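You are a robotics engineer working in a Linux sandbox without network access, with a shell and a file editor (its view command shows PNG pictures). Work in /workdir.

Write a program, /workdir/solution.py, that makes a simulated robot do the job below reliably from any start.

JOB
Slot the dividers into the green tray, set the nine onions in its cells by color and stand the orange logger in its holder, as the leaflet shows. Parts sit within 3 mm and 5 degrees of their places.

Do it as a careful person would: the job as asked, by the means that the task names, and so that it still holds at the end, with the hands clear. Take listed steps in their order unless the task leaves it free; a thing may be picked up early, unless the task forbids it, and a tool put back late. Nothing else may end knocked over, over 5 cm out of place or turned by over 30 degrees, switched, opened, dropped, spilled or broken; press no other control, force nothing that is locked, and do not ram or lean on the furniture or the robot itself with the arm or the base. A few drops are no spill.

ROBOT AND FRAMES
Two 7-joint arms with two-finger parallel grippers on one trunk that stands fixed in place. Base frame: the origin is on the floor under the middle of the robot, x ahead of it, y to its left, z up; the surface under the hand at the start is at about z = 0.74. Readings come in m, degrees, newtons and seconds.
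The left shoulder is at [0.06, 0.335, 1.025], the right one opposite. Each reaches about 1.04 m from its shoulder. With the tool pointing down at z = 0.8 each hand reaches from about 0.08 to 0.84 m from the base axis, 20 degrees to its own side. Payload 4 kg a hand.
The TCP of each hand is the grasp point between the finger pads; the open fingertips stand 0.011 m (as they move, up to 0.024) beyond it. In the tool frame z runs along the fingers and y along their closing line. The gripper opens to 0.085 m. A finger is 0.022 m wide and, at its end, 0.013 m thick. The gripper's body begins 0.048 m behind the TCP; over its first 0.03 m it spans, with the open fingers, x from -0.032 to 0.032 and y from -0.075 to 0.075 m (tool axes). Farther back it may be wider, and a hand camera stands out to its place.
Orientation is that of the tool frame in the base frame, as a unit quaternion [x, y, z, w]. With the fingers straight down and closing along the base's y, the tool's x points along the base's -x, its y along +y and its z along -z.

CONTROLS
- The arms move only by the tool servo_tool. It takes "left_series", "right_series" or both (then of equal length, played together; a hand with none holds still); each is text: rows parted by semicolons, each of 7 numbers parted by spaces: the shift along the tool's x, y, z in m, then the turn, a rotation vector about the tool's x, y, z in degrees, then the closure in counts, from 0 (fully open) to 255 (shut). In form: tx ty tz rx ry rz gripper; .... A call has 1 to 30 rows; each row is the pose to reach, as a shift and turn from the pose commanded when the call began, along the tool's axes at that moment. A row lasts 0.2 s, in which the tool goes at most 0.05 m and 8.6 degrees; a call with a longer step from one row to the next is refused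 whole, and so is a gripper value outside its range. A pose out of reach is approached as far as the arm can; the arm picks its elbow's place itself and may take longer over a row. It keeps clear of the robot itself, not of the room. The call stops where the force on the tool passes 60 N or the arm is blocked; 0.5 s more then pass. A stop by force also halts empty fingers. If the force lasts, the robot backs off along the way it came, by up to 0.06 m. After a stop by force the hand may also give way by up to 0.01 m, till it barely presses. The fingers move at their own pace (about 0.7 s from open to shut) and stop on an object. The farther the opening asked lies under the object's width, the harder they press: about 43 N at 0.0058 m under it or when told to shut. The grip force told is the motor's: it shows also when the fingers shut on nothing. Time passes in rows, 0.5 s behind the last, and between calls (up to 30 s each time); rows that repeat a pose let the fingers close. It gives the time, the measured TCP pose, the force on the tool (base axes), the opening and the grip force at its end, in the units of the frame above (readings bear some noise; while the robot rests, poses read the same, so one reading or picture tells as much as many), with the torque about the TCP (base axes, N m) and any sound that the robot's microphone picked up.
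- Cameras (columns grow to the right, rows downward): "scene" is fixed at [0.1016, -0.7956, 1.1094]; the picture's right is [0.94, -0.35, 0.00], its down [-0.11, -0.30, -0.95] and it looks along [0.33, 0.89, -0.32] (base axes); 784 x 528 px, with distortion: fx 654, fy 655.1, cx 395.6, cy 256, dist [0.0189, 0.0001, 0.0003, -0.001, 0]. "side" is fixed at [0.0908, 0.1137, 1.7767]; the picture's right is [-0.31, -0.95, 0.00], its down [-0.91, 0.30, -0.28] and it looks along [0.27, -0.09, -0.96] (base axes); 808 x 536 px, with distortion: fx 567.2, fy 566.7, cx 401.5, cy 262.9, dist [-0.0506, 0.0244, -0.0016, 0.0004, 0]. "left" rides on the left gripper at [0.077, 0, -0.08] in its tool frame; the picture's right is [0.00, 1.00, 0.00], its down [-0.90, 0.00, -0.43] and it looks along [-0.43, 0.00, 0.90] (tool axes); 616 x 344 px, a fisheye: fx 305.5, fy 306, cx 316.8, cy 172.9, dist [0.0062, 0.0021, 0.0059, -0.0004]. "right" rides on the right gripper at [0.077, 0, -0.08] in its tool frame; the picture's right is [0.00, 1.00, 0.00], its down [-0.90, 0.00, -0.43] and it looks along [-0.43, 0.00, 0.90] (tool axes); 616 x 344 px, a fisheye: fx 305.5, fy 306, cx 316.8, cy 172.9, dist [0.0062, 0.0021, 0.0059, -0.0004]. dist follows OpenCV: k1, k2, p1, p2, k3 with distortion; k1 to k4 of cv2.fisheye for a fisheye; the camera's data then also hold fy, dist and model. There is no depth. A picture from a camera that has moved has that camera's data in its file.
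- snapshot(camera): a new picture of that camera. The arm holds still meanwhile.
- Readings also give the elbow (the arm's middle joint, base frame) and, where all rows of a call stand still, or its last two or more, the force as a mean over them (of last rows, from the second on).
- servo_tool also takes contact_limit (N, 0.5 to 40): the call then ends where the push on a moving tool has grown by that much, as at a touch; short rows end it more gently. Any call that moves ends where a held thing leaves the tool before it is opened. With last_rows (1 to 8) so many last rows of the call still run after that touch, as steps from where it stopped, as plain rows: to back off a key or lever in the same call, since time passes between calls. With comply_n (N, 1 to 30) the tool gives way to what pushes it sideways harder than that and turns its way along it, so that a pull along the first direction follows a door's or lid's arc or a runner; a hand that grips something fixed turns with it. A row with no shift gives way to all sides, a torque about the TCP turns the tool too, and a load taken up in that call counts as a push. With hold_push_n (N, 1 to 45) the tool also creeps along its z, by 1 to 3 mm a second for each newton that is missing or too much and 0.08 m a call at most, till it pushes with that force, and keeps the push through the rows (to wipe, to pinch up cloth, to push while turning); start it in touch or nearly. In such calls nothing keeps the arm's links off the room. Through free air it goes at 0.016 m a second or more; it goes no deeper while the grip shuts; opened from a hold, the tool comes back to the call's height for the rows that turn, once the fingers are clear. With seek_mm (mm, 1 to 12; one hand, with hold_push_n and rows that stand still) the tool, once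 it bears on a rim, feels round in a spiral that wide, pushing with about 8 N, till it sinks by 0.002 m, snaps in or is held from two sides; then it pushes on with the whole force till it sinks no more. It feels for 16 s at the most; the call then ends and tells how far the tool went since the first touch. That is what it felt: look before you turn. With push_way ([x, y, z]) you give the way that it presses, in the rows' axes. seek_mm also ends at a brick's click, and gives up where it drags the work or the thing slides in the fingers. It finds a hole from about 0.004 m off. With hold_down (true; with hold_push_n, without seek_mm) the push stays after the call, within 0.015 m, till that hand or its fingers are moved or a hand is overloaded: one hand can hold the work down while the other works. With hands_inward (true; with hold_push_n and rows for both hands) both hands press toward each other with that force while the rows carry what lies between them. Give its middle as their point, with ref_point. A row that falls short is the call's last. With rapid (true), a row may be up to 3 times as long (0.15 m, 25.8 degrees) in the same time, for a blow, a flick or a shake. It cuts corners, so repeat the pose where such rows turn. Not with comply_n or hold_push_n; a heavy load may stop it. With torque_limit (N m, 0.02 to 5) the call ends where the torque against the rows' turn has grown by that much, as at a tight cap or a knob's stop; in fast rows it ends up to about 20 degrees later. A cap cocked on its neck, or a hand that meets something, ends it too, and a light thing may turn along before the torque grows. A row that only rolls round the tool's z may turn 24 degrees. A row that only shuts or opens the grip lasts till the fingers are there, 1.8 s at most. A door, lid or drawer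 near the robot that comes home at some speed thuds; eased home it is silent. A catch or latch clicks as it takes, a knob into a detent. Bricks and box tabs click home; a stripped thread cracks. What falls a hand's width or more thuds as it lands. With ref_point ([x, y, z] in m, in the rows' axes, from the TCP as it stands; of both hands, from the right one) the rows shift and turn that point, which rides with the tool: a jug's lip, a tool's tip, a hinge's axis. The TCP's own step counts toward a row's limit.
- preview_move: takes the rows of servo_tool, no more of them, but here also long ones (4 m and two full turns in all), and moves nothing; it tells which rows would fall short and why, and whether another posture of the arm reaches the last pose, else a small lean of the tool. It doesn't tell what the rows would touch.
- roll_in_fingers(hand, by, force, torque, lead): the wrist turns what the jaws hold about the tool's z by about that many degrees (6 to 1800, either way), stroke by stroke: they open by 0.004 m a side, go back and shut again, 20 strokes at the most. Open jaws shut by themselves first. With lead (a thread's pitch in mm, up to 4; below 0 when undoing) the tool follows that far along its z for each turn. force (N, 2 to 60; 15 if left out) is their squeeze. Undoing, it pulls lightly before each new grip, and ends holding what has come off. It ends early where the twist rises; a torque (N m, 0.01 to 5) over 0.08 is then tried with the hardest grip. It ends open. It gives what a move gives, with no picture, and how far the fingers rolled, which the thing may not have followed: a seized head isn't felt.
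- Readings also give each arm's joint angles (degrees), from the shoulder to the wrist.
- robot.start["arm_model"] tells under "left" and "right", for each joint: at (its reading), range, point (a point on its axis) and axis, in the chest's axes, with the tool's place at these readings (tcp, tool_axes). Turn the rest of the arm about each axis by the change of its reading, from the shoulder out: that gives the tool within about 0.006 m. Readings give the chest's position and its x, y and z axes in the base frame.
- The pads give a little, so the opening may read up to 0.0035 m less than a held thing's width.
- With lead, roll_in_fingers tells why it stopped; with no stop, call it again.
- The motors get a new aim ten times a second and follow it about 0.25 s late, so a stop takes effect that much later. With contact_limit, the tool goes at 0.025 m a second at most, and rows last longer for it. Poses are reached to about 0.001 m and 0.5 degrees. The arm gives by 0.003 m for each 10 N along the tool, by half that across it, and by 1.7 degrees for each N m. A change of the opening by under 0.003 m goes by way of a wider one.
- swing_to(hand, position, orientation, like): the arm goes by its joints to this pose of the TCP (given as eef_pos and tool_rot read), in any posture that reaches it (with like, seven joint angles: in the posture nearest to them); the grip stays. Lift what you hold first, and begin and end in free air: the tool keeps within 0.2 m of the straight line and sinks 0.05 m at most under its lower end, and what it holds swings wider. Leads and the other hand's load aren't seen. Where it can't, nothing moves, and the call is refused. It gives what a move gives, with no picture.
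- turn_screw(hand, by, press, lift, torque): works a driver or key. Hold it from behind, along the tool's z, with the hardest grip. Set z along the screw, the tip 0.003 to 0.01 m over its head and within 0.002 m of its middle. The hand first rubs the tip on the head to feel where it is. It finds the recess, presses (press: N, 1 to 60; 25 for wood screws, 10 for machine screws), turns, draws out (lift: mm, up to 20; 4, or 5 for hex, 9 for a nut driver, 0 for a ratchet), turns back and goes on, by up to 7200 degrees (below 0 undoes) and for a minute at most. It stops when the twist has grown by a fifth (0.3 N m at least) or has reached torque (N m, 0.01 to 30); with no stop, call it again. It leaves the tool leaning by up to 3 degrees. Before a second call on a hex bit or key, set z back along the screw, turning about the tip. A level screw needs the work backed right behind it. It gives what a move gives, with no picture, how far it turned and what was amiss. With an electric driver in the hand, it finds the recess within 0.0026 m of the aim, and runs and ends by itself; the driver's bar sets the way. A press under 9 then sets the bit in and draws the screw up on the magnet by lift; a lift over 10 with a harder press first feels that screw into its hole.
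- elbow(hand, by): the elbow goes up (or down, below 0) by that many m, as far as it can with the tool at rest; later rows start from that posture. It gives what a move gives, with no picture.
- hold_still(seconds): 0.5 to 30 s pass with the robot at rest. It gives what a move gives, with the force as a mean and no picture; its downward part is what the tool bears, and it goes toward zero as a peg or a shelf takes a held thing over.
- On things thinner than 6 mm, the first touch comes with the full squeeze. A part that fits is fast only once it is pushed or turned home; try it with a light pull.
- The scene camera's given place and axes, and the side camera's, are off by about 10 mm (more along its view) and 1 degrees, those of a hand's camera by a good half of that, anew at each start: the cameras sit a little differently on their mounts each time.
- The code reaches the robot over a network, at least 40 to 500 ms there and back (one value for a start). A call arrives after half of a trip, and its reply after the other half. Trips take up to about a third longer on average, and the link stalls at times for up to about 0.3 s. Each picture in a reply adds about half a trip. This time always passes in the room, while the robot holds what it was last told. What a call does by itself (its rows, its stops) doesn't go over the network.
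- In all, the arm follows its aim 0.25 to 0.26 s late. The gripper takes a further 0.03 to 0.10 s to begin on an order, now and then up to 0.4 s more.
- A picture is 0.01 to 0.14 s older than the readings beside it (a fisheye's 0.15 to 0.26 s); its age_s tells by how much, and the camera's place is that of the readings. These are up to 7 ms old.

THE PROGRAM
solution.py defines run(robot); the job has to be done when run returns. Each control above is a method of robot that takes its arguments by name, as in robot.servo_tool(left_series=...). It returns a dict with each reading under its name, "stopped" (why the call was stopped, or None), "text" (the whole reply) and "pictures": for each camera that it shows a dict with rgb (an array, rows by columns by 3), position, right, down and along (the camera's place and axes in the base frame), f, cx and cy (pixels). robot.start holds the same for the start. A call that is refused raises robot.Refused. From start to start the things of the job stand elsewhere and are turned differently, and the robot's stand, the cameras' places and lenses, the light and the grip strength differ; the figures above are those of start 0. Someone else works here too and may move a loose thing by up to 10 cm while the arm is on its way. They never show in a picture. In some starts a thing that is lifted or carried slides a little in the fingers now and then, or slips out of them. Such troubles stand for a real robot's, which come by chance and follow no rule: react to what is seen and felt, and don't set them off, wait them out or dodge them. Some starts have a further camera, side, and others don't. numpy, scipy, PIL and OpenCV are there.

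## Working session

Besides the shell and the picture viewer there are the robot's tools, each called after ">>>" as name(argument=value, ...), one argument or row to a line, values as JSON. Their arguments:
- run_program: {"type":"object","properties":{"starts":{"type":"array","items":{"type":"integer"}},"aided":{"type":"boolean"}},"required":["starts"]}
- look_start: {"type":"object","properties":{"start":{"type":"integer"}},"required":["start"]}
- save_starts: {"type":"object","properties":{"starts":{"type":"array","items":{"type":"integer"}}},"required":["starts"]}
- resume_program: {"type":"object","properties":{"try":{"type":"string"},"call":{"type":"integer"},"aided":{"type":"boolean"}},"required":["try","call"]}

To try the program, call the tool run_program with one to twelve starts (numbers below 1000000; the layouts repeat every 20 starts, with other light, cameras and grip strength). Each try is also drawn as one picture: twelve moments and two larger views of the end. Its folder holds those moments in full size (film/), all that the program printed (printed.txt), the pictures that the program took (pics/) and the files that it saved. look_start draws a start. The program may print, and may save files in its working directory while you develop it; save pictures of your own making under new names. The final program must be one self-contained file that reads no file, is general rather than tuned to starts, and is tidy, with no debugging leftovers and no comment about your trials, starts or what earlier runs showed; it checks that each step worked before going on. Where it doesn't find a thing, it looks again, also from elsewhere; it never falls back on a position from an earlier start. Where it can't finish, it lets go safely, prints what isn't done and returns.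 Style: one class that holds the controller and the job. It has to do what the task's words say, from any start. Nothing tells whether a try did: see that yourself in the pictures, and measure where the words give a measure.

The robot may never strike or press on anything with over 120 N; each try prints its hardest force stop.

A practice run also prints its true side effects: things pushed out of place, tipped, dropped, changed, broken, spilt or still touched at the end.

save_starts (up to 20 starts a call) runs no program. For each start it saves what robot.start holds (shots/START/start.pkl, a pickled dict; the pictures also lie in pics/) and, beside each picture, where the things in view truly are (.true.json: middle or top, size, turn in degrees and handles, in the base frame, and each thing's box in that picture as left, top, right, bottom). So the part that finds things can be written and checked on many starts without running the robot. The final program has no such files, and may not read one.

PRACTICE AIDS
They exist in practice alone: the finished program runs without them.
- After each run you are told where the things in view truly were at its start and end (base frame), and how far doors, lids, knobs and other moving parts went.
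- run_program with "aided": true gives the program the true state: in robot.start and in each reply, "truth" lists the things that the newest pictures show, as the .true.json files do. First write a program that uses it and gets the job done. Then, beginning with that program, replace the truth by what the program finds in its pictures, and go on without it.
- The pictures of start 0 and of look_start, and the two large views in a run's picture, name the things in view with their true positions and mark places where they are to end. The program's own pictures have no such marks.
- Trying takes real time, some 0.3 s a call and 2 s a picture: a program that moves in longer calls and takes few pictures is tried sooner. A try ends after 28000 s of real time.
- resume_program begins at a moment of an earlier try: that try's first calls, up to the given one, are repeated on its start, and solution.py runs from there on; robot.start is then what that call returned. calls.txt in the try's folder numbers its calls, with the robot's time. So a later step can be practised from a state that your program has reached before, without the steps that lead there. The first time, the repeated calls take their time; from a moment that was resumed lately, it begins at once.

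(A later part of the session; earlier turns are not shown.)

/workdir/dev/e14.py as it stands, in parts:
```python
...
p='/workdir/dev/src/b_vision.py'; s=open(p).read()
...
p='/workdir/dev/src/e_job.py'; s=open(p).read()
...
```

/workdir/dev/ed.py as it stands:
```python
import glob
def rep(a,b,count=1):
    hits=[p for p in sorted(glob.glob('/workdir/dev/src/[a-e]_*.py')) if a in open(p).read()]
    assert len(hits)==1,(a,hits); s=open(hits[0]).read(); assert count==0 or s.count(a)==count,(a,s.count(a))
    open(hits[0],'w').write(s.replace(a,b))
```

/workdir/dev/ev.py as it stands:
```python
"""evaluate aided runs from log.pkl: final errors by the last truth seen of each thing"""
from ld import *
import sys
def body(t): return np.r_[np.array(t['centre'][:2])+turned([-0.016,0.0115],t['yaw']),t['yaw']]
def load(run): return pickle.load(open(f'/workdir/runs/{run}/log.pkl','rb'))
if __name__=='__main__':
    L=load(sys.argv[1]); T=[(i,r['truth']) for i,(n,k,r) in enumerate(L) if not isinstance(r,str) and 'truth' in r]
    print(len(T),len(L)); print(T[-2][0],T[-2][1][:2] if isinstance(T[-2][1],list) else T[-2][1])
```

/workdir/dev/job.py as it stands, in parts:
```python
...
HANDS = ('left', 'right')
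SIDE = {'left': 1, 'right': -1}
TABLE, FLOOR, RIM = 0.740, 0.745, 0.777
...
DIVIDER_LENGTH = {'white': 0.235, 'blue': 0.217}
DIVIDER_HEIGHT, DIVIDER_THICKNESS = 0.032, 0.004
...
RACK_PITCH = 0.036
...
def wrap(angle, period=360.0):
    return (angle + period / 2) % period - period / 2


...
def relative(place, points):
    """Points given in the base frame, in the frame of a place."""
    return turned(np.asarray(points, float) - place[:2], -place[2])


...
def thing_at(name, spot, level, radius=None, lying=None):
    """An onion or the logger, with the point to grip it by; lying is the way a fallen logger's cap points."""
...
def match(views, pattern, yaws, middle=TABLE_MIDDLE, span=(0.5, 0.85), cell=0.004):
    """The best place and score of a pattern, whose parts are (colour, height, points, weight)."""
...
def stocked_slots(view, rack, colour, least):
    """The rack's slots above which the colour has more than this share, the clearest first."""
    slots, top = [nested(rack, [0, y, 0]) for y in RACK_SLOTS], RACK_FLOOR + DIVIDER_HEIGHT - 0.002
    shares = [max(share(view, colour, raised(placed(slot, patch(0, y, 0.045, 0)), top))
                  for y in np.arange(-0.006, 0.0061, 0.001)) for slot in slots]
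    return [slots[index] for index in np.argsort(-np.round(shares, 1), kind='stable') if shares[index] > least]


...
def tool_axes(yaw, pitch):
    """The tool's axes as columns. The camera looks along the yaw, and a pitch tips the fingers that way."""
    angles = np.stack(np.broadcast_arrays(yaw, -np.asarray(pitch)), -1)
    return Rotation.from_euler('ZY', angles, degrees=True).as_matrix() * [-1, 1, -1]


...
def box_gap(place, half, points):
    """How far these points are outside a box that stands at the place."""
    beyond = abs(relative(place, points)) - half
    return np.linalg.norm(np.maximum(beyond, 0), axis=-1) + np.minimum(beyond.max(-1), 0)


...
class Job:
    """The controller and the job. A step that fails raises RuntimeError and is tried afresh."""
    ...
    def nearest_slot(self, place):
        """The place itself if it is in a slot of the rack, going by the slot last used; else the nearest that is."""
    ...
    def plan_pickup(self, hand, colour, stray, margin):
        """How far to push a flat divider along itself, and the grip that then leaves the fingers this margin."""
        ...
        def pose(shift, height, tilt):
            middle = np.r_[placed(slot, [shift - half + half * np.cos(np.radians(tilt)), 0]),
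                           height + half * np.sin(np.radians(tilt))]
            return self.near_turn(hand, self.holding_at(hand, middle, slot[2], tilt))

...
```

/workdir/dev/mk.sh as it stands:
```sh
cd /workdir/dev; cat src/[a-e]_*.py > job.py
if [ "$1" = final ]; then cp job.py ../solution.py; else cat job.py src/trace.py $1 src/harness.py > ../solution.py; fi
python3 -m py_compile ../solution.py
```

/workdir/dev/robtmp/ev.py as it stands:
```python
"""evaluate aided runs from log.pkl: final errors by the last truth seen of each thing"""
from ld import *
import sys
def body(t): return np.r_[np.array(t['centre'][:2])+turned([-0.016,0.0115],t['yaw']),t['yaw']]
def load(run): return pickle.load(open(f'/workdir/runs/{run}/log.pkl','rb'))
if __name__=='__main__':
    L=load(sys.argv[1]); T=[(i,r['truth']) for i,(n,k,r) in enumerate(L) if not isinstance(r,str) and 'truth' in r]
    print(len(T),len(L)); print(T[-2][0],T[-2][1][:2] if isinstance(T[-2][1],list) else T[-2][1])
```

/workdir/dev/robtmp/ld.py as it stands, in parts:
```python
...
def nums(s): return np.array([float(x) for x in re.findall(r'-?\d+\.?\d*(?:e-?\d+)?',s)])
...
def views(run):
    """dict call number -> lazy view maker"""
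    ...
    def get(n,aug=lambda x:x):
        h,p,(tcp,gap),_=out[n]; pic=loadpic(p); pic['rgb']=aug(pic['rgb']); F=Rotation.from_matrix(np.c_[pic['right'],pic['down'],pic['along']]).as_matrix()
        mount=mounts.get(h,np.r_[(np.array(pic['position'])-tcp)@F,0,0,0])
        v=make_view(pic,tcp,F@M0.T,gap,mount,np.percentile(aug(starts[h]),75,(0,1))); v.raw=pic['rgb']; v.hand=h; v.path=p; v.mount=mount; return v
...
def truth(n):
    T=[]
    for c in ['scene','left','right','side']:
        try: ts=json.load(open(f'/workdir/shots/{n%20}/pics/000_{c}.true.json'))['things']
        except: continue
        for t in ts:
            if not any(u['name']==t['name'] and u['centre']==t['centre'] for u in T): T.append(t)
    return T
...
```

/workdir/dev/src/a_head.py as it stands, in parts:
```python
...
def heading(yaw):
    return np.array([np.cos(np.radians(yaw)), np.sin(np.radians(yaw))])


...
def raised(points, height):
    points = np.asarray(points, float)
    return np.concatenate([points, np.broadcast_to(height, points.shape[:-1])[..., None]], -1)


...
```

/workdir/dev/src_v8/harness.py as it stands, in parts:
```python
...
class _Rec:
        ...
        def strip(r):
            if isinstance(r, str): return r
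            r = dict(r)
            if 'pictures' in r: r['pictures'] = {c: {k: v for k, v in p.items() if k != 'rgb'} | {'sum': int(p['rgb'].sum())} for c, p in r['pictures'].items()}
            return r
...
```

```bash
cd /workdir/dev; cat > e26.py <<'E'
from ed import rep
rep("""                    stray.neighbours = [place for place in map(self.nearest_slot, stock)
                                        if box_gap(stray.face[[0, 1, 3]], [half, DIVIDER_HEIGHT / 2], place[:2]) > 0.002]
""", """                    stray.neighbours = [place for place in map(self.nearest_slot, stock)
                                        if box_gap(stray.face[[0, 1, 3]], [half, RACK_PITCH / 2], place[:2]) > 0]
""")
E
python3 e26.py; sh mk.sh final; awk 'length>120' job.py
cat > t77.py <<'E'
from ev import *
import time
for run in ['050_start720','050_start717','036_start714','036_start717','036_start719','036_start720','035_start714','035_start716','035_start718']:
    lines=open(f'/workdir/runs/{run}/trace.txt').read().splitlines(); out,get=views(run); L=load(run)
    j=Job.__new__(Job); j.held=dict.fromkeys(HANDS); j.shoulder={h:np.array([0.06,0.335*SIDE[h],1.025]) for h in HANDS}
    j.things=[]
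    for t in truth(int(run.split('start')[1])):
        if 'onion' in t['name'] and t['size'][0]<0.06: j.things.append(thing_at('white onion',np.array(t['centre'][:2]),TABLE))
        if t['name'].endswith('logger'): j.things.append(thing_at('logger',np.array(t['centre'][:2]),TABLE))
    seen=0
    for i,l in enumerate(lines):
        s=l.strip()
        if s.startswith('= fit_leaflet'): j.leaflet=nums(s.split('->')[1])
        if s.startswith('= search_rack') and 'None' not in s: j.rack=nums(s.split('->')[1])
        if s.startswith('= fit_tray') and 'None' not in s.split('->')[1]: j.tray=nums(s.split('->')[1])[:3]
        if s.startswith('< nearest_slot'): j.rack_slot=nums(s)
        if s.startswith('### drop'): seen=0
        if s.startswith('> find_stray'):
            n=next(int(re.match(r'\s*#(\d+) snap',x)[1]) for x in lines[i:] if ' snap ' in x)
        if s.startswith('> plan_pickup') and seen<2:
            seen+=1
            hand,colour=re.match(r'> plan_pickup\((\w+), (\w+)',s).groups(); face=nums(s)[:5]; half=DIVIDER_LENGTH[colour]/2
            view=get(n); stock=[p for k in DIVIDER_LENGTH for p in stocked_slots(view,j.rack,k,0.3)]
            nb=[p for p in map(j.nearest_slot,stock) if box_gap(face[[0,1,3]],[half,RACK_PITCH/2],p[:2])>0]
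            t=time.time(); o=j.plan_pickup(hand,colour,SimpleNamespace(face=face,neighbours=nb),0.004)
            print(run,colour,'face',np.round(relative(j.rack,face[:2])*1e3),round(face[2],3),round(wrap(face[3]-j.rack[2],180)),round(face[4]),'nb',[round(relative(j.rack,p[:2])[1]*1e3) for p in nb],'->',round(o.cost,1),round(o.push,3),o.slack,np.round(relative(j.rack,o.pose[:2])*1e3),'%.1fs'%(time.time()-t),'| was',lines[i+1].strip()[15:40])
E
OMP_NUM_THREADS=1 python3 t77.py
```

```text
050_start720 white face [-14. -18.] 0.764 -5 0 nb [-54, 18, 54] -> 3.1 0.0 0.005 [-14. -18.] 1.5s | was cost=61.3814 push=0.0 pos
050_start720 white face [-14. -18.] 0.764 -5 0 nb [-54, 18, 54] -> 3.0 0.0 0.005 [-14. -18.] 1.5s | was cost=64.5225 push=0.0 pos
050_start717 white face [  5. -32.] 0.765 -1 -1 nb [18, 54] -> -2.0 0.0 0.01 [  5. -32.] 1.4s | was cost=18.4693 push=-0.015 
050_start717 white face [ 24. -33.] 0.764 -1 0 nb [18, 54] -> -2.0 0.0 0.01 [ 23. -33.] 1.4s | was cost=28.4926 push=-0.045 
050_start717 blue face [-3. 95.] 0.743 1 0 nb [-54, 18, 18] -> -0.0 0.0 0.01 [96. 96.] 1.5s | was cost=2.8635 push=0.0 pose
036_start714 white face [ 28. -62.] 0.764 -16 0 nb [18, 54] -> -2.0 0.0 0.01 [ 28. -62.] 1.4s | was cost=5.0249 push=0.0 pose
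036_start714 white face [ 28. -63.] 0.763 -14 1 nb [18, 54] -> -2.0 0.0 0.01 [ 28. -63.] 1.5s | was cost=9.0668 push=-0.05 po
036_start714 blue face [ 5. -9.] 0.763 -1 0 nb [] -> -2.0 0.0 0.01 [ 5. -9.] 1.4s | was cost=5.7774 push=-0.02 po
036_start714 blue face [28. -9.] 0.763 -1 0 nb [] -> -2.0 0.0 0.01 [29. -9.] 1.3s | was cost=1.9729 push=0.0 pose
036_start717 blue face [-5. -3.] 0.765 -1 -1 nb [-54, 18] -> 10.7 0.025 0.01 [-128.    0.] 1.4s | was cost=8.3649 push=0.025 po
036_start717 blue face [-33.  -2.] 0.764 -1 0 nb [-54, 18] -> 4.6 0.0 0.01 [-131.    0.] 1.5s | was cost=2.6283 push=0.0 pose
036_start719 white face [  6. -12.] 0.764 -4 0 nb [54, 18, 54] -> 2.3 0.0 0.005 [113. -19.] 1.5s | was cost=5.2057 push=-0.02 po
036_start719 white face [ 29. -14.] 0.765 -4 -1 nb [54, 18, 54] -> 0.2 0.0 0.01 [136. -22.] 1.5s | was cost=2.1548 push=0.0 pose
036_start719 blue face [23. 12.] 0.764 36 0 nb [-54, 18] -> -0.0 0.0 0.01 [23. 12.] 1.5s | was cost=4.5489 push=-0.01 po
036_start719 blue face [35. 20.] 0.763 36 0 nb [-54, 18] -> -0.0 0.0 0.01 [114.  78.] 1.4s | was cost=1.9842 push=0.0 pose
036_start720 white face [-10. -16.] 0.763 -4 1 nb [-54, 18, 54] -> 2.8 0.0 0.005 [ 17. -18.] 1.5s | was cost=14.8611 push=-0.085 
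036_start720 white face [ 52. -22.] 0.764 -5 0 nb [-54, 18, 54] -> 6.0 0.015 0.005 [ 11. -18.] 1.5s | was cost=6.9411 push=-0.02 po
036_start720 blue face [ 1. 37.] 0.764 -2 0 nb [-54, 18] -> 2.3 0.0 0.01 [100.  34.] 1.5s | was cost=7.8461 push=-0.06 po
036_start720 blue face [65. 30.] 0.765 -4 -1 nb [-54, 54] -> -0.0 0.0 0.01 [163.  22.] 1.5s | was cost=1.9769 push=0.0 pose
035_start714 white face [   8. -128.] 0.744 -4 0 nb [-54, 18, 54] -> -2.0 0.0 0.01 [   8. -128.] 1.5s | was cost=0.0034 push=0.0 pose
035_start716 blue face [22. 31.] 0.766 -1 -1 nb [-54, 54] -> 6.4 0.06 0.01 [-137.   33.] 1.5s | was cost=4.409 push=-0.01 pos
035_start716 blue face [35. 30.] 0.765 -1 -1 nb [-54, 54] -> 0.4 0.0 0.01 [134.  28.] 1.5s | was cost=1.9797 push=0.0 pose
035_start718 white face [  9. -90.] 0.742 -1 1 nb [54, -18, 18, 54] -> -0.4 0.0 0.01 [ 90. -92.] 1.5s | was cost=9.1338 push=-0.02 po
035_start718 white face [ 20. -90.] 0.743 -1 0 nb [54, -18, 18, 54] -> -0.4 0.0 0.01 [101. -92.] 1.6s | was cost=11.0356 push=-0.06 p
035_start718 white face [ -6. -41.] 0.765 0 0 nb [54, 18, 54] -> -2.0 0.0 0.01 [ -6. -41.] 1.5s | was cost=15.2528 push=-0.085 
035_start718 white face [ 73. -33.] 0.764 5 0 nb [54, -18, 18, 54] -> -1.5 0.0 0.01 [100. -31.] 1.5s | was cost=16.3056 push=-0.005 
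```

```bash
cd /workdir/dev; cat > e27.py <<'E'
from ed import rep
rep("""        path = tips + raised(np.outer(np.linspace(0, length + 0.018 * way, 30), heading(face[3])), 0)""",
    """        path = tips + raised(np.outer(np.linspace(0, length + 0.018 * way, 30), heading(face[3])), -0.004)""")
E
python3 e27.py; sh mk.sh final; OMP_NUM_THREADS=1 python3 t77.py | grep "716\|717\|720" | cut -c1-120; sh mk.sh x7.py
```

```text
050_start720 white face [-14. -18.] 0.764 -5 0 nb [-54, 18, 54] -> 3.1 0.0 0.005 [-14. -18.] 1.5s | was cost=61.3814 pus
050_start720 white face [-14. -18.] 0.764 -5 0 nb [-54, 18, 54] -> 3.0 0.0 0.005 [-14. -18.] 1.5s | was cost=64.5225 pus
050_start717 white face [  5. -32.] 0.765 -1 -1 nb [18, 54] -> -2.0 0.0 0.01 [  5. -32.] 1.4s | was cost=18.4693 push=-0
050_start717 white face [ 24. -33.] 0.764 -1 0 nb [18, 54] -> -2.0 0.0 0.01 [ 23. -33.] 1.4s | was cost=28.4926 push=-0.
050_start717 blue face [-3. 95.] 0.743 1 0 nb [-54, 18, 18] -> -0.0 0.0 0.01 [96. 96.] 1.5s | was cost=2.8635 push=0.0 p
036_start717 blue face [-5. -3.] 0.765 -1 -1 nb [-54, 18] -> 10.7 0.025 0.01 [-128.    0.] 1.4s | was cost=8.3649 push=0
036_start717 blue face [-33.  -2.] 0.764 -1 0 nb [-54, 18] -> 4.6 0.0 0.01 [-131.    0.] 1.4s | was cost=2.6283 push=0.0
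036_start720 white face [-10. -16.] 0.763 -4 1 nb [-54, 18, 54] -> 2.8 0.0 0.005 [ 17. -18.] 1.5s | was cost=14.8611 pus
036_start720 white face [ 52. -22.] 0.764 -5 0 nb [-54, 18, 54] -> 6.0 0.015 0.005 [ 11. -18.] 1.6s | was cost=6.9411 pu
036_start720 blue face [ 1. 37.] 0.764 -2 0 nb [-54, 18] -> 2.3 0.0 0.01 [100.  34.] 1.4s | was cost=7.8461 push=-0.06 p
036_start720 blue face [65. 30.] 0.765 -4 -1 nb [-54, 54] -> -0.0 0.0 0.01 [163.  22.] 1.4s | was cost=1.9769 push=0.0 p
035_start716 blue face [22. 31.] 0.766 -1 -1 nb [-54, 54] -> 24.5 0.0 0.01 [22. 31.] 1.4s | was cost=4.409 push=-0.01 po
035_start716 blue face [35. 30.] 0.765 -1 -1 nb [-54, 54] -> 0.4 0.0 0.01 [134.  28.] 1.4s | was cost=1.9797 push=0.0 po
```

```bash
cd /workdir/dev; cat > e28.py <<'E'
from ed import rep
rep("""        stock = [place for kind in DIVIDER_LENGTH for place in stocked_slots(view, self.rack, kind, 0.3)]
""", """        stock = [(self.nearest_slot(place), (length / 2 + 0.002, DIVIDER_THICKNESS / 2))
                 for kind, length in DIVIDER_LENGTH.items() for place in stocked_slots(view, self.rack, kind, 0.5)]
""")
rep("""                    stray.neighbours = [place for place in map(self.nearest_slot, stock)
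""", """                    stray.neighbours = [(place, size) for place, size in stock
""")
rep("""        face, half, options = stray.face, DIVIDER_LENGTH[colour] / 2, []
        axes, outline = tool_axes(*face[3:]), [DIVIDER_LENGTH['white'] / 2 + 0.002, DIVIDER_THICKNESS / 2]
""", """        face, axes, half, options = stray.face, tool_axes(*stray.face[3:]), DIVIDER_LENGTH[colour] / 2, []
""")
rep("""[box_gap(at, outline, fingers[:, :2]) for at in stray.neighbours])""", """[box_gap(*box, fingers[:, :2]) for box in stray.neighbours])""")
E
python3 e28.py; sh mk.sh final; awk 'length>120' job.py
python3 - <<'E'
s=open('t77.py').read()
s=s.replace("stock=[p for k in DIVIDER_LENGTH for p in stocked_slots(view,j.rack,k,0.3)]","stock=[(j.nearest_slot(p),(l/2+0.002,0.002)) for k,l in DIVIDER_LENGTH.items() for p in stocked_slots(view,j.rack,k,0.5)]")
s=s.replace("nb=[p for p in map(j.nearest_slot,stock) if","nb=[(p,z) for p,z in stock if").replace("[round(relative(j.rack,p[:2])[1]*1e3) for p in nb]","' '.join('wb'[z[0]<0.115]+str(round(relative(j.rack,p[:2])[1]*1e3)) for p,z in nb)")
open('t77.py','w').write(s)
E
OMP_NUM_THREADS=1 python3 t77.py | cut -c1-120; sh mk.sh x7.py
```

```text
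050_start720 white face [-14. -18.] 0.764 -5 0 nb w-54 b18 b54 -> 3.1 0.0 0.005 [-14. -18.] 1.5s | was cost=61.3814 push
050_start720 white face [-14. -18.] 0.764 -5 0 nb w-54 b18 b54 -> 3.0 0.0 0.005 [-14. -18.] 1.5s | was cost=64.5225 push
050_start717 white face [  5. -32.] 0.765 -1 -1 nb b18 b54 -> -2.0 0.0 0.01 [  5. -32.] 1.4s | was cost=18.4693 push=-0.
050_start717 white face [ 24. -33.] 0.764 -1 0 nb b18 b54 -> -2.0 0.0 0.01 [ 23. -33.] 1.4s | was cost=28.4926 push=-0.0
050_start717 blue face [-3. 95.] 0.743 1 0 nb w-54 w18 b18 -> -0.0 0.0 0.01 [96. 96.] 1.5s | was cost=2.8635 push=0.0 po
036_start714 white face [ 28. -62.] 0.764 -16 0 nb b18 b54 -> -2.0 0.0 0.01 [ 28. -62.] 1.4s | was cost=5.0249 push=0.0 
036_start714 white face [ 28. -63.] 0.763 -14 1 nb b18 b54 -> -2.0 0.0 0.01 [ 28. -63.] 1.4s | was cost=9.0668 push=-0.0
036_start714 blue face [ 5. -9.] 0.763 -1 0 nb  -> -2.0 0.0 0.01 [ 5. -9.] 1.4s | was cost=5.7774 push=-0.02 po
036_start714 blue face [28. -9.] 0.763 -1 0 nb  -> -2.0 0.0 0.01 [29. -9.] 1.3s | was cost=1.9729 push=0.0 pose
036_start717 blue face [-5. -3.] 0.765 -1 -1 nb w-54 b18 -> 6.3 0.025 0.01 [-128.    0.] 1.4s | was cost=8.3649 push=0.0
036_start717 blue face [-33.  -2.] 0.764 -1 0 nb w-54 b18 -> 0.6 0.0 0.01 [-131.    0.] 1.4s | was cost=2.6283 push=0.0 
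036_start719 white face [  6. -12.] 0.764 -4 0 nb w54 b18 b54 -> 2.3 0.0 0.005 [113. -19.] 1.5s | was cost=5.2057 push=-
036_start719 white face [ 29. -14.] 0.765 -4 -1 nb w54 b18 b54 -> 0.2 0.0 0.01 [136. -22.] 1.5s | was cost=2.1548 push=0
036_start719 blue face [23. 12.] 0.764 36 0 nb w-54 -> -1.5 0.0 0.01 [ 3. -2.] 1.4s | was cost=4.5489 push=-0.01 po
036_start719 blue face [35. 20.] 0.763 36 0 nb w-54 -> -1.5 0.0 0.01 [15.  5.] 1.5s | was cost=1.9842 push=0.0 pose
036_start720 white face [-10. -16.] 0.763 -4 1 nb w-54 b18 b54 -> 2.8 0.0 0.005 [ 17. -18.] 1.5s | was cost=14.8611 push
036_start720 white face [ 52. -22.] 0.764 -5 0 nb w-54 b18 b54 -> 6.0 0.015 0.005 [ 11. -18.] 1.5s | was cost=6.9411 pus
036_start720 blue face [ 1. 37.] 0.764 -2 0 nb w-54 b18 -> 2.3 0.0 0.01 [100.  34.] 1.4s | was cost=7.8461 push=-0.06 po
036_start720 blue face [65. 30.] 0.765 -4 -1 nb w-54 b54 -> -0.0 0.0 0.01 [163.  22.] 1.5s | was cost=1.9769 push=0.0 po
035_start714 white face [   8. -128.] 0.744 -4 0 nb w-54 b18 b54 -> -2.0 0.0 0.01 [   8. -128.] 1.5s | was cost=0.0034 p
035_start716 blue face [22. 31.] 0.766 -1 -1 nb w-54 b54 -> 2.2 -0.005 0.01 [125.  29.] 1.4s | was cost=4.409 push=-0.01
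035_start716 blue face [35. 30.] 0.765 -1 -1 nb w-54 b54 -> -0.0 0.0 0.01 [134.  28.] 1.4s | was cost=1.9797 push=0.0 po
035_start718 white face [  9. -90.] 0.742 -1 1 nb w54 w-18 b18 b54 -> -0.4 0.0 0.01 [ 90. -92.] 1.5s | was cost=9.1338 p
035_start718 white face [ 20. -90.] 0.743 -1 0 nb w54 w-18 b18 b54 -> -0.4 0.0 0.01 [101. -92.] 1.5s | was cost=11.0356 
035_start718 white face [ -6. -41.] 0.765 0 0 nb w54 b18 b54 -> -2.0 0.0 0.01 [ -6. -41.] 1.5s | was cost=15.2528 push=-
035_start718 white face [ 73. -33.] 0.764 5 0 nb w54 b18 b54 -> -1.5 0.0 0.01 [100. -31.] 1.4s | was cost=16.3056 push=-
```

>>> run_program(
  starts=[720,717,718],
  aided=true,
)

```text
start 720: the program ran to its end; ended at 741 s after 364 calls; force stops 0; side effects: none; picture: runs/051_start720/film.png
truly, at the start (base frame, m): trial tray middle [0.398, 0.107, 0.758], turned 88.0 degrees; white divider middle [0.374, 0.356, 0.766], turned -16.0 degrees; blue divider middle [0.393, 0.426, 0.766], turned -16.0 degrees; white divider middle [0.364, 0.322, 0.766], turned -16.0 degrees; blue divider middle [0.383, 0.391, 0.766], turned -16.0 degrees; humidity logger middle [0.528, 0.33, 0.769], turned 43.0 degrees; small white onion middle [0.386, -0.232, 0.761], turned -94.0 degrees; small brown onion middle [0.49, -0.328, 0.762], turned -83.0 degrees; small red onion middle [0.292, -0.09, 0.761], turned -109.0 degrees; small brown onion middle [0.496, -0.097, 0.762], turned -11.0 degrees; small red onion middle [0.267, -0.35, 0.761], turned -101.0 degrees; small white onion middle [0.502, -0.182, 0.761], turned 119.0 degrees; small red onion middle [0.392, -0.312, 0.761], turned -81.0 degrees; small white onion middle [0.386, -0.109, 0.761], turned 173.0 degrees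; small brown onion middle [0.278, -0.202, 0.762], turned 48.0 degrees; wooden comb stand middle [0.379, 0.374, 0.75], turned -106.0 degrees
truly, at the end (base frame, m): trial tray middle [0.398, 0.105, 0.758], turned 89.0 degrees; white divider middle [0.35, 0.091, 0.761], turned -91.0 degrees; blue divider middle [0.393, 0.422, 0.766], turned -16.0 degrees; white divider middle [0.37, 0.325, 0.776], turned -17.0 degrees; blue divider middle [0.383, 0.387, 0.766], turned -16.0 degrees; humidity logger middle [0.528, 0.33, 0.769], turned 43.0 degrees; small white onion middle [0.386, -0.232, 0.761], turned -94.0 degrees; small brown onion middle [0.49, -0.328, 0.762], turned -83.0 degrees; small red onion middle [0.292, -0.09, 0.761], turned -109.0 degrees; small brown onion middle [0.496, -0.097, 0.762], turned -11.0 degrees; small red onion middle [0.267, -0.35, 0.761], turned -101.0 degrees; small white onion middle [0.502, -0.182, 0.761], turned 119.0 degrees; small red onion middle [0.392, -0.312, 0.761], turned -81.0 degrees; small white onion middle [0.386, -0.109, 0.761], turned 173.0 degrees; small brown onion middle [0.278, -0.202, 0.762], turned 48.0 degrees; air nozzle middle [0.369, 0.621, 0.763], turned 180.0 degrees
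truly, parts that move: brown mailer left inner wall turns from 90 (shut) to 0 (open) degrees: 0 at the start, 0 to 0 on the way, 0 at the end
drop white 0.10 [(-6, -21, 0.762, -4, 90), (1, -56, 0.766, -1, 9)]
drop white 0.03 [(3, -55, 0.776, 1, 0)]
failed: a white divider is not home in its slot
failed: a white divider is not home in its slot
failed: a white divider is not home in its slot
swings 1 [] [[-53.0, 15.0, -18.0, 107.0, 5.0, 59.0, -4.0], [-49.0, 14.0, -13.0, 107.0, 4.0, 59.0, -3.0]]
calls 365 secs 567 fails ["'a white divider is not home in its slot')"]

start 717: the program ran to its end; ended at 709 s after 331 calls; force stops 0; side effects: none; picture: runs/051_start717/film.png
truly, at the start (base frame, m): trial tray middle [0.45, 0.075, 0.758], turned -91.0 degrees; white divider middle [0.484, 0.305, 0.766], turned 6.0 degrees; blue divider middle [0.476, 0.376, 0.766], turned 6.0 degrees; white divider middle [0.488, 0.269, 0.766], turned 6.0 degrees; blue divider middle [0.48, 0.34, 0.766], turned 6.0 degrees; humidity logger middle [0.627, 0.196, 0.769], turned -143.0 degrees; small white onion middle [0.474, -0.236, 0.761], turned -122.0 degrees; small brown onion middle [0.564, -0.295, 0.762], turned -104.0 degrees; small red onion middle [0.383, -0.118, 0.761], turned 157.0 degrees; small brown onion middle [0.589, -0.116, 0.762], turned -13.0 degrees; small red onion middle [0.367, -0.298, 0.761], turned -99.0 degrees; small white onion middle [0.642, -0.21, 0.761], turned 172.0 degrees; small red onion middle [0.447, -0.374, 0.761], turned -83.0 degrees; small white onion middle [0.509, -0.112, 0.761], turned 157.0 degrees; small brown onion middle [0.381, -0.208, 0.762], turned -55.0 degrees; wooden comb stand middle [0.482,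 0.323, 0.75], turned -84.0 degrees
truly, at the end (base frame, m): trial tray middle [0.45, 0.071, 0.758], turned -91.0 degrees; white divider middle [0.499, 0.085, 0.761], turned -91.0 degrees; blue divider middle [0.461, 0.046, 0.761], turned -1.0 degrees; white divider middle [0.425, 0.087, 0.761], turned -91.0 degrees; blue divider middle [0.48, 0.343, 0.766], turned 6.0 degrees; humidity logger middle [0.627, 0.196, 0.769], turned -143.0 degrees; small white onion middle [0.474, -0.236, 0.761], turned -122.0 degrees; small brown onion middle [0.564, -0.295, 0.762], turned -104.0 degrees; small red onion middle [0.383, -0.118, 0.761], turned 157.0 degrees; small brown onion middle [0.589, -0.116, 0.762], turned -13.0 degrees; small red onion middle [0.367, -0.298, 0.761], turned -99.0 degrees; small white onion middle [0.642, -0.21, 0.761], turned 172.0 degrees; small red onion middle [0.447, -0.374, 0.761], turned -83.0 degrees; small white onion middle [0.509, -0.112, 0.761], turned 157.0 degrees; small brown onion middle [0.381, -0.208, 0.762], turned -55.0 degrees; driver module middle [0.414, 0.621, 0.764], turned -90.0 degrees
truly, parts that move: brown mailer left inner wall turns from 90 (shut) to 0 (open) degrees: 0 at the start, 0 to 0 on the way, 0 at the end
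drop white -0.02 [(6, -13, 0.776, -1, 0)]
drop white 0.02 [(0, -56, 0.776, -6, 0)]
drop blue 0.12 [(-10, -18, 0.762, -8, 90)]
swings 1 [] [[-27.0, 14.0, 15.0, 108.0, -5.0, 58.0, 6.0], [-45.0, 15.0, -8.0, 107.0, 3.0, 58.0, -2.0]]
calls 332 secs 584 fails ["'the fingers met something above the blue divide"]

start 718: the program ran to its end; ended at 614 s after 286 calls; force stops 0; side effects: none; picture: runs/051_start718/film.png
truly, at the start (base frame, m): trial tray middle [0.418, 0.05, 0.758], turned 172.0 degrees; white divider middle [0.377, 0.281, 0.766], turned 19.0 degrees; blue divider middle [0.354, 0.349, 0.766], turned 19.0 degrees; white divider middle [0.388, 0.247, 0.766], turned 19.0 degrees; blue divider middle [0.365, 0.315, 0.766], turned 19.0 degrees; humidity logger middle [0.543, 0.287, 0.769], turned -103.0 degrees; small white onion middle [0.37, -0.278, 0.761], turned -120.0 degrees; small brown onion middle [0.594, -0.314, 0.762], turned -76.0 degrees; small red onion middle [0.287, -0.193, 0.761], turned 139.0 degrees; small brown onion middle [0.544, -0.167, 0.762], turned -12.0 degrees; small red onion middle [0.259, -0.397, 0.761], turned 161.0 degrees; small white onion middle [0.517, -0.268, 0.761], turned 143.0 degrees; small red onion middle [0.39, -0.358, 0.761], turned 163.0 degrees; small white onion middle [0.41, -0.156, 0.761], turned 157.0 degrees; small brown onion middle [0.279, -0.278, 0.762], turned -122.0 degrees; leaflet middle [0.708, 0.17, 0.873], turned -85.0 degrees
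truly, at the end (base frame, m): trial tray middle [0.423, 0.047, 0.758], turned 173.0 degrees; white divider middle [0.442, 0.071, 0.761], turned -7.0 degrees; blue divider middle [0.397, 0.04, 0.761], turned -98.0 degrees; white divider middle [0.432, -0.002, 0.761], turned -8.0 degrees; blue divider middle [0.365, 0.317, 0.766], turned 18.0 degrees; humidity logger middle [0.543, 0.287, 0.769], turned -103.0 degrees; small white onion middle [0.37, -0.278, 0.761], turned -120.0 degrees; small brown onion middle [0.594, -0.314, 0.762], turned -76.0 degrees; small red onion middle [0.287, -0.193, 0.761], turned 139.0 degrees; small brown onion middle [0.544, -0.167, 0.762], turned -12.0 degrees; small red onion middle [0.259, -0.397, 0.761], turned 161.0 degrees; small white onion middle [0.517, -0.268, 0.761], turned 143.0 degrees; small red onion middle [0.39, -0.358, 0.761], turned 163.0 degrees; small white onion middle [0.41, -0.156, 0.761], turned 157.0 degrees; small brown onion middle [0.279, -0.278, 0.762], turned -122.0 degrees; air nozzle middle [0.369, 0.571, 0.763], turned 180.0 degrees
truly, parts that move: brown mailer left inner wall turns from 90 (shut) to 0 (open) degrees: 0 at the start, 0 to 0 on the way, 0 at the end
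drop white 0.01 [(7, -92, 0.742, 1, 90)]
drop white 0.01 [(4, -4, 0.762, 1, 90)]
drop blue 0.03 [(1, 45, 0.776, 0, 0)]
swings 2 [] [[-27.0, 14.0, 15.0, 108.0, -4.0, 58.0, 5.0], [-45.0, 14.0, -8.0, 107.0, 3.0, 59.0, -2.0]]
calls 287 secs 521 fails []
```

```bash
cd /workdir/runs; n=$(grep -n "### drop" 051_start720/trace.txt | tail -1 | cut -d: -f1); tail -n +$n 051_start720/trace.txt | cut -c1-210 | head -90; sed -n 309,321p ../dev/src/b_vision.py; grep -n "def divider_signal" -A10 ../dev/src/b_vision.py; grep -n "def share" -A6 ../dev/src/b_vision.py; grep -n "def coloured" -A16 ../dev/src/b_vision.py
```

```text
### drop
> take_divider(left, white)
  > find_divider(left, white)
    #113 l t261 [0.3926, 0.0892, 0.9102] F [0.1, 0.27, 0.01] M [-0.02, -0.01, 0.03] gap 0.0851 J [ 22  24 -18 105   9  53 -43] 
    #114 l t263 [0.3982, 0.3685, 0.9098] F [-0.3, -0.8, 0.0] M [-0.05, 0.0, 0.04] gap 0.0851 J [-20  16 -16 117   6  48  15] 
    #115 snap left
    = search_rack([view]) -> [  0.38    0.374 -15.   ]
    #116 l t267 [0.4099, 0.3101, 0.9099] F [-0.5, 0.1, -0.5] M [-0.01, -0.03, 0.01] gap 0.0851 J [-11  17 -18 115   7  48   4] 
    #117 snap left
    = measure_divider(view, [  0.366    0.3218 165.    ], white) -> [  0.3625   0.317  164.0833]
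  < find_divider [  0.3625   0.317  164.0833]
  > nearest_slot([  0.3625   0.317  164.0833])
  < nearest_slot [  0.3637   0.3214 164.3125]
  > grasp_divider(left, white, [  0.3625   0.317  164.0833], 0.75)
    > grasp(left, [  0.3625   0.317    0.784  164.0833   0.    ], white divider, [0.3625 0.317  0.75  ], 0.004, 0.016)
      #118 l t269 [0.4096, 0.3102, 0.9091] F [-0.14, -0.08, -0.35] M [-0.03, -0.02, -0.01] gap 0.0195 J [-11  17 -18 116   7  48   5] 
      #119 l t270 [0.3621, 0.3175, 0.8796] F [-0.4, -0.3, 0.3] M [-0.01, 0.0, 0.01] gap 0.0195 J [-12  15 -18 126   7  40   6] 
      #120 l t272 [0.3616, 0.3174, 0.8245] F [0.0, 0.6, 0.1] M [0.0, 0.02, 0.0] gap 0.0195 J [ -9  23 -14 130  12  28   1] 
      #121 l t275 [0.3625, 0.3167, 0.784] F [0.2, -0.2, 0.5] M [0.01, -0.02, 0.0] gap 0.0195 J [ -5  30 -10 132  15  19  -2] 
      #122 l t277 [0.3628, 0.3168, 0.7841] F [0.35, 0.46, 0.12] M [0.0, 0.0, 0.03] gap 0.0041 J [ -5  30 -10 132  15  19  -2] 
  #123 l t279 [0.3626, 0.3175, 0.8141] F [-0.6, 0.4, 0.0] M [0.01, 0.0, -0.02] gap 0.0041 J [ -8  25 -13 131  13  25   1] 
  #124 l t281 [0.3625, 0.317, 0.8793] F [-0.5, -0.4, -0.4] M [0.0, -0.01, 0.01] gap 0.0041 J [-12  15 -17 126   7  40   6] 
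  > put_back(left)
    > lower(left, [  0.3637   0.3214   0.784  164.3125   0.    ])
      #125 l t282 [0.3637, 0.3208, 0.8795] F [0.6, -0.7, -0.6] M [0.0, 0.03, -0.03] gap 0.0041 J [-13  16 -17 126   7  40   6] 
      #126 l t284 [0.3629, 0.3213, 0.8435] F [-0.4, 0.2, -0.8] M [-0.04, 0.04, 0.04] gap 0.0041 J [-12  21 -17 129  11  32   2] 
      #127 l t288 [0.3644, 0.3215, 0.7938] F [-0.6, -0.5, 0.4] M [0.03, 0.01, 0.01] gap 0.0041 J [ -8  28 -12 132  16  21  -2] STOP row 20 (left hand): the force on the tool changed by as much as 
    < lower False
    #128 l t290 [0.3644, 0.3215, 0.7938] F [-0.24, -0.03, 0.06] M [-0.03, -0.05, -0.04] gap 0.0081 J [ -8  28 -12 132  16  21  -2] 
    #129 l t291 [0.3628, 0.3206, 0.7844] F [-0.4, 1.1, 0.3] M [0.01, 0.03, -0.01] gap 0.0081 J [ -7  30 -11 132  16  19  -2] 
    #130 l t293 [0.3627, 0.3175, 0.7846] F [-0.2, 0.1, 0.5] M [0.0, 0.06, 0.0] gap 0.0081 J [ -6  30 -10 132  16  19  -3] 
    #131 l t294 [0.3639, 0.3251, 0.7838] F [0.1, -0.2, -0.3] M [0.0, 0.02, 0.03] gap 0.0081 J [ -8  30 -11 132  16  19  -2] 
    #132 l t296 [0.3634, 0.3215, 0.784] F [-0.1, -0.4, -0.2] M [-0.02, -0.01, 0.0] gap 0.0081 J [ -7  30 -11 132  16  19  -2] 
    > release(left, 0.016)
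      #133 l t297 [0.3635, 0.3216, 0.7841] F [0.26, 0.01, 0.01] M [0.02, 0.0, 0.02] gap 0.0203 J [ -7  30 -11 132  16  19  -2] 
      #134 r hold_still t298 [0.3492, -0.5636, 0.9633] F [0.02, 0.09, -0.19] M [0.0, -0.01, 0.0] gap 0.0605 J [-50  14 -13 107   4  59  -3] 
      #135 l t300 [0.3636, 0.3216, 0.8191] F [0.3, 0.2, 0.5] M [-0.02, -0.01, 0.02] gap 0.0203 J [-10  24 -14 130  13  27   0] 
  #136 l t302 [0.3638, 0.3209, 0.8797] F [-0.3, -0.9, 0.1] M [0.0, -0.02, 0.01] gap 0.0203 J [-14  16 -18 126   8  40   6] 
  > find_divider(left, white)
    #137 l t304 [0.3638, 0.3209, 0.8795] F [0.06, -0.07, 0.05] M [0.02, 0.0, 0.02] gap 0.0851 J [-14  16 -18 126   8  40   6] 
    #138 l t305 [0.4012, 0.3684, 0.9096] F [-1.2, -0.2, 0.6] M [0.03, -0.01, -0.05] gap 0.0851 J [-20  16 -17 116   6  48  15] 
    #139 snap left
    = search_rack([view]) -> [  0.376   0.37  -15.   ]
    #140 l t309 [0.4065, 0.3058, 0.9104] F [0.0, 0.7, 0.1] M [0.01, -0.02, -0.02] gap 0.0851 J [-11  17 -18 116   7  48   3] 
    #141 snap left
    = measure_divider(view, [  0.362    0.3178 165.    ], white) -> [  0.3589   0.3237 164.0833]
  < find_divider [  0.3589   0.3237 164.0833]
  > nearest_slot([  0.3589   0.3237 164.0833])
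  < nearest_slot [  0.3589   0.3237 164.0833]
  > grasp_divider(left, white, [  0.3589   0.3237 164.0833], 0.75)
    > grasp(left, [  0.3589   0.3237   0.784  164.0833   0.    ], white divider, [0.3589 0.3237 0.75  ], 0.004, 0.016)
      #142 l t311 [0.4064, 0.306, 0.9105] F [0.02, 0.02, -0.2] M [0.03, -0.01, 0.01] gap 0.0199 J [-11  17 -18 116   7  48   4] 
      #143 l t313 [0.3584, 0.3231, 0.8801] F [0.4, -1.3, 0.5] M [0.01, 0.0, 0.02] gap 0.0199 J [-14  15 -18 127   7  40   7] 
      #144 l t315 [0.3581, 0.3237, 0.8237] F [0.4, -0.5, -0.2] M [0.0, 0.0, -0.01] gap 0.0199 J [-10  23 -14 131  12  27   2] 
      #145 l t317 [0.3583, 0.3235, 0.7836] F [0.7, 0.8, 0.1] M [-0.01, 0.0, 0.02] gap 0.0199 J [ -6  30 -10 133  16  18  -1] 
      #146 l t319 [0.3587, 0.3237, 0.7838] F [0.01, -0.18, 0.12] M [0.0, -0.04, 0.02] gap 0.0041 J [ -6  30 -10 133  16  18  -1] 
  #147 l t321 [0.3592, 0.3237, 0.814] F [-0.3, -0.1, 0.1] M [-0.03, 0.01, -0.01] gap 0.0041 J [ -9  25 -13 131  13  25   1] 
  #148 l t323 [0.3589, 0.3235, 0.8799] F [-0.6, -0.6, 0.0] M [-0.04, -0.05, 0.02] gap 0.0041 J [-14  15 -18 126   7  40   7] 
#149 l t324 [0.3604, 0.318, 0.8798] F [1.2, 0.0, -0.1] M [0.03, -0.01, 0.01] gap 0.0041 J [-12  15 -17 126   7  40   5] 
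#150 l t326 [0.3602, 0.3173, 0.8829] F [0.2, -0.4, -0.1] M [-0.05, 0.0, -0.03] gap 0.0041 J [-12  15 -18 126   7  40   5] 
> release(left, 0.02)
  #151 l t327 [0.3602, 0.3174, 0.8828] F [-0.2, -0.03, -0.08] M [0.03, -0.02, 0.01] gap 0.0241 J [-12  15 -18 126   7  40   4] 
  #152 r hold_still t328 [0.3492, -0.5636, 0.9633] F [-0.19, 0.08, 0.17] M [0.01, 0.04, -0.04] gap 0.0605 J [-50  14 -13 107   4  59  -3] 
  #153 l t330 [0.3604, 0.318, 0.9183] F [0.4, -1.3, 0.7] M [-0.01, 0.01, 0.0] gap 0.0241 J [-14  10 -18 122   4  48   7] 
#154 l t332 [0.3603, 0.318, 0.9181] F [-0.06, 0.06, 0.08] M [0.01, 0.0, 0.0] gap 0.0852 J [-14  10 -18 122   4  48   7] 
#155 l t334 [0.3824, 0.3116, 0.9706] F [-0.6, -0.1, -0.5] M [0.0, 0.02, -0.03] gap 0.0852 J [-13   8 -18 113   3  59   8] 
#156 snap left
> fill_slot(white, [0.0, -0.037, 0.0])
  #157 l t335 [0.3822, 0.3117, 0.9703] F [-0.06, 0.08, 0.12] M [0.01, 0.0, -0.04] gap 0.0852 J [-13   8 -18 113   3  59   8] 
  > find_tray(left, 90.0)
    #158 l t337 [0.3095, 0.0909, 0.9101] F [0.3, -0.4, 0.1] M [-0.01, 0.02, 0.0] gap 0.0852 J [ 21  18 -28 116  11  48 -54] 
    #159 snap left
    = fit_tray([view], [ 0.3861  0.0889 88.4934]) -> [[ 0.386   0.0887 88.5491], None]
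  #160 l t340 [0.4668, 0.0864, 0.9094] F [-0.4, -0.1, -0.7] M [-0.01, -0.02, 0.0] gap 0.0852 J [ 16  32 -23  92  14  58 -42] 
  #161 snap left
  = divider_miss(view, [ 0.423   0.0878 88.5491], white) -> inf
  > retrieve_divider(left, white)
    > find_stray(left, white)
      #162 l t341 [0.4665, 0.0864, 0.9095] F [0.1, -0.27, 0.04] M [-0.03, 0.0, -0.01] gap 0.0852 J [ 16  32 -23  92  14  58 -42] 
      #163 l t344 [0.4025, 0.3117, 0.9106] F [0.7, -0.3, 1.4] M [0.0, -0.01, 0.03] gap 0.0852 J [-19  17 -27 116  10  48   2] 
      #164 snap left
      = measure_divider(view, [  0.3589   0.3237 164.0833], white) -> [  0.3599   0.3169 166.6027]
  > take_divider(left, white)
    > find_divider(left, white)
      #165 l t345 [0.4026, 0.3114, 0.9104] F [-0.31, 0.12, 0.05] M [-0.02, -0.01, -0.02] gap 0.0852 J [-19  18 -27 116  10  48   2] 
      #166 l t347 [0.3979, 0.3644, 0.9104] F [0.0, -0.1, 0.2] M [0.03, -0.02, -0.03] gap 0.0852 J [-27  17 -25 117   9  48  11] 
      #167 snap left
      = search_rack([view]) -> [  0.376   0.37  -15.   ]
      #168 l t350 [0.4059, 0.3055, 0.9098] F [-0.4, -0.3, 0.1] M [0.03, 0.03, -0.02] gap 0.0852 J [-19  18 -28 116  11  49  -1] 
      #169 snap left
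def divider_miss(view, slot, colour):
    """How far a divider's ends are off the height of the rim, seen from aside; infinite if it is not in the slot."""
    far_edge = -0.002 * np.sign(relative(slot, view.eye[:2])[1])
    lifts, misses = np.arange(-0.02, 0.036, 0.0004), []
    for end in (-0.075, 0.075):
        edge, top = (raised(placed(slot, patch(end, y, 0.015, 0)), RIM) for y in (far_edge, 0))
        blueness = sample(view.rgb, project(view, edge + lifts[:, None, None] * UP))[..., 2].mean(1)
        lift = lifts[gaussian_filter1d(blueness, 3, order=1).argmin()]
        present = any(share(view, colour, top + (lift - depth) * UP) > 0.5 for depth in (0, 0.012))
        misses.append(abs(lift) if present else np.inf)
    return max(misses)


265:def divider_signal(view, colour):
266-    """A picture in which dividers of this colour are bright."""
267-    return view.light if colour == 'white' else view.rgb[..., 2] - view.rgb[..., 0]
268-
269-
270-def stocked_slots(view, rack, colour, least):
271-    """The rack's slots above which the colour has more than this share, the clearest first."""
272-    slots, top = [nested(rack, [0, y, 0]) for y in RACK_SLOTS], RACK_FLOOR + DIVIDER_HEIGHT - 0.002
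273-    shares = [max(share(view, colour, raised(placed(slot, patch(0, y, 0.045, 0)), top))
274-                  for y in np.arange(-0.006, 0.0061, 0.001)) for slot in slots]
275-    return [slots[index] for index in np.argsort(-np.round(shares, 1), kind='stable') if shares[index] > least]
91:def share(view, colour, points):
92-    """The share of the visible ones among these points that has the colour."""
93-    visible = sees(view, points)
94-    return (sample(coloured(view, colour), project(view, points)) * visible).sum(-1) / np.maximum(visible.sum(-1), 1)
95-
96-
97-def patch(x, y, half_x, half_y):
75:def coloured(view, colour):
76-    """1 where the picture has this colour, else 0; or how light it is, or how clear an edge or a thin ridge."""
77-    if colour.endswith(' ridge'):
78-        ridge = cv2.morphologyEx(divider_signal(view, colour.split()[0]), cv2.MORPH_TOPHAT, np.ones((11, 11)))
79-        return np.tanh(ridge / 0.15)
80-    if colour == 'light':
81-        return view.light
82-    if colour == 'edge':
83-        smooth = cv2.GaussianBlur(view.rgb, (0, 0), 1.2)
84-        return np.tanh(np.linalg.norm(cv2.morphologyEx(smooth, cv2.MORPH_GRADIENT, np.ones((3, 3))), axis=-1) / 0.15)
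85-    if colour == 'white':
86-        return ((view.saturation < 0.18) & (view.light > 0.7)).astype(np.float32)
87-    hue, tolerance, least = COLOURS[colour]
88-    return ((abs(wrap(view.hue - hue)) < tolerance) & (view.saturation > least)).astype(np.float32)
89-
90-
91-def share(view, colour, points):
```

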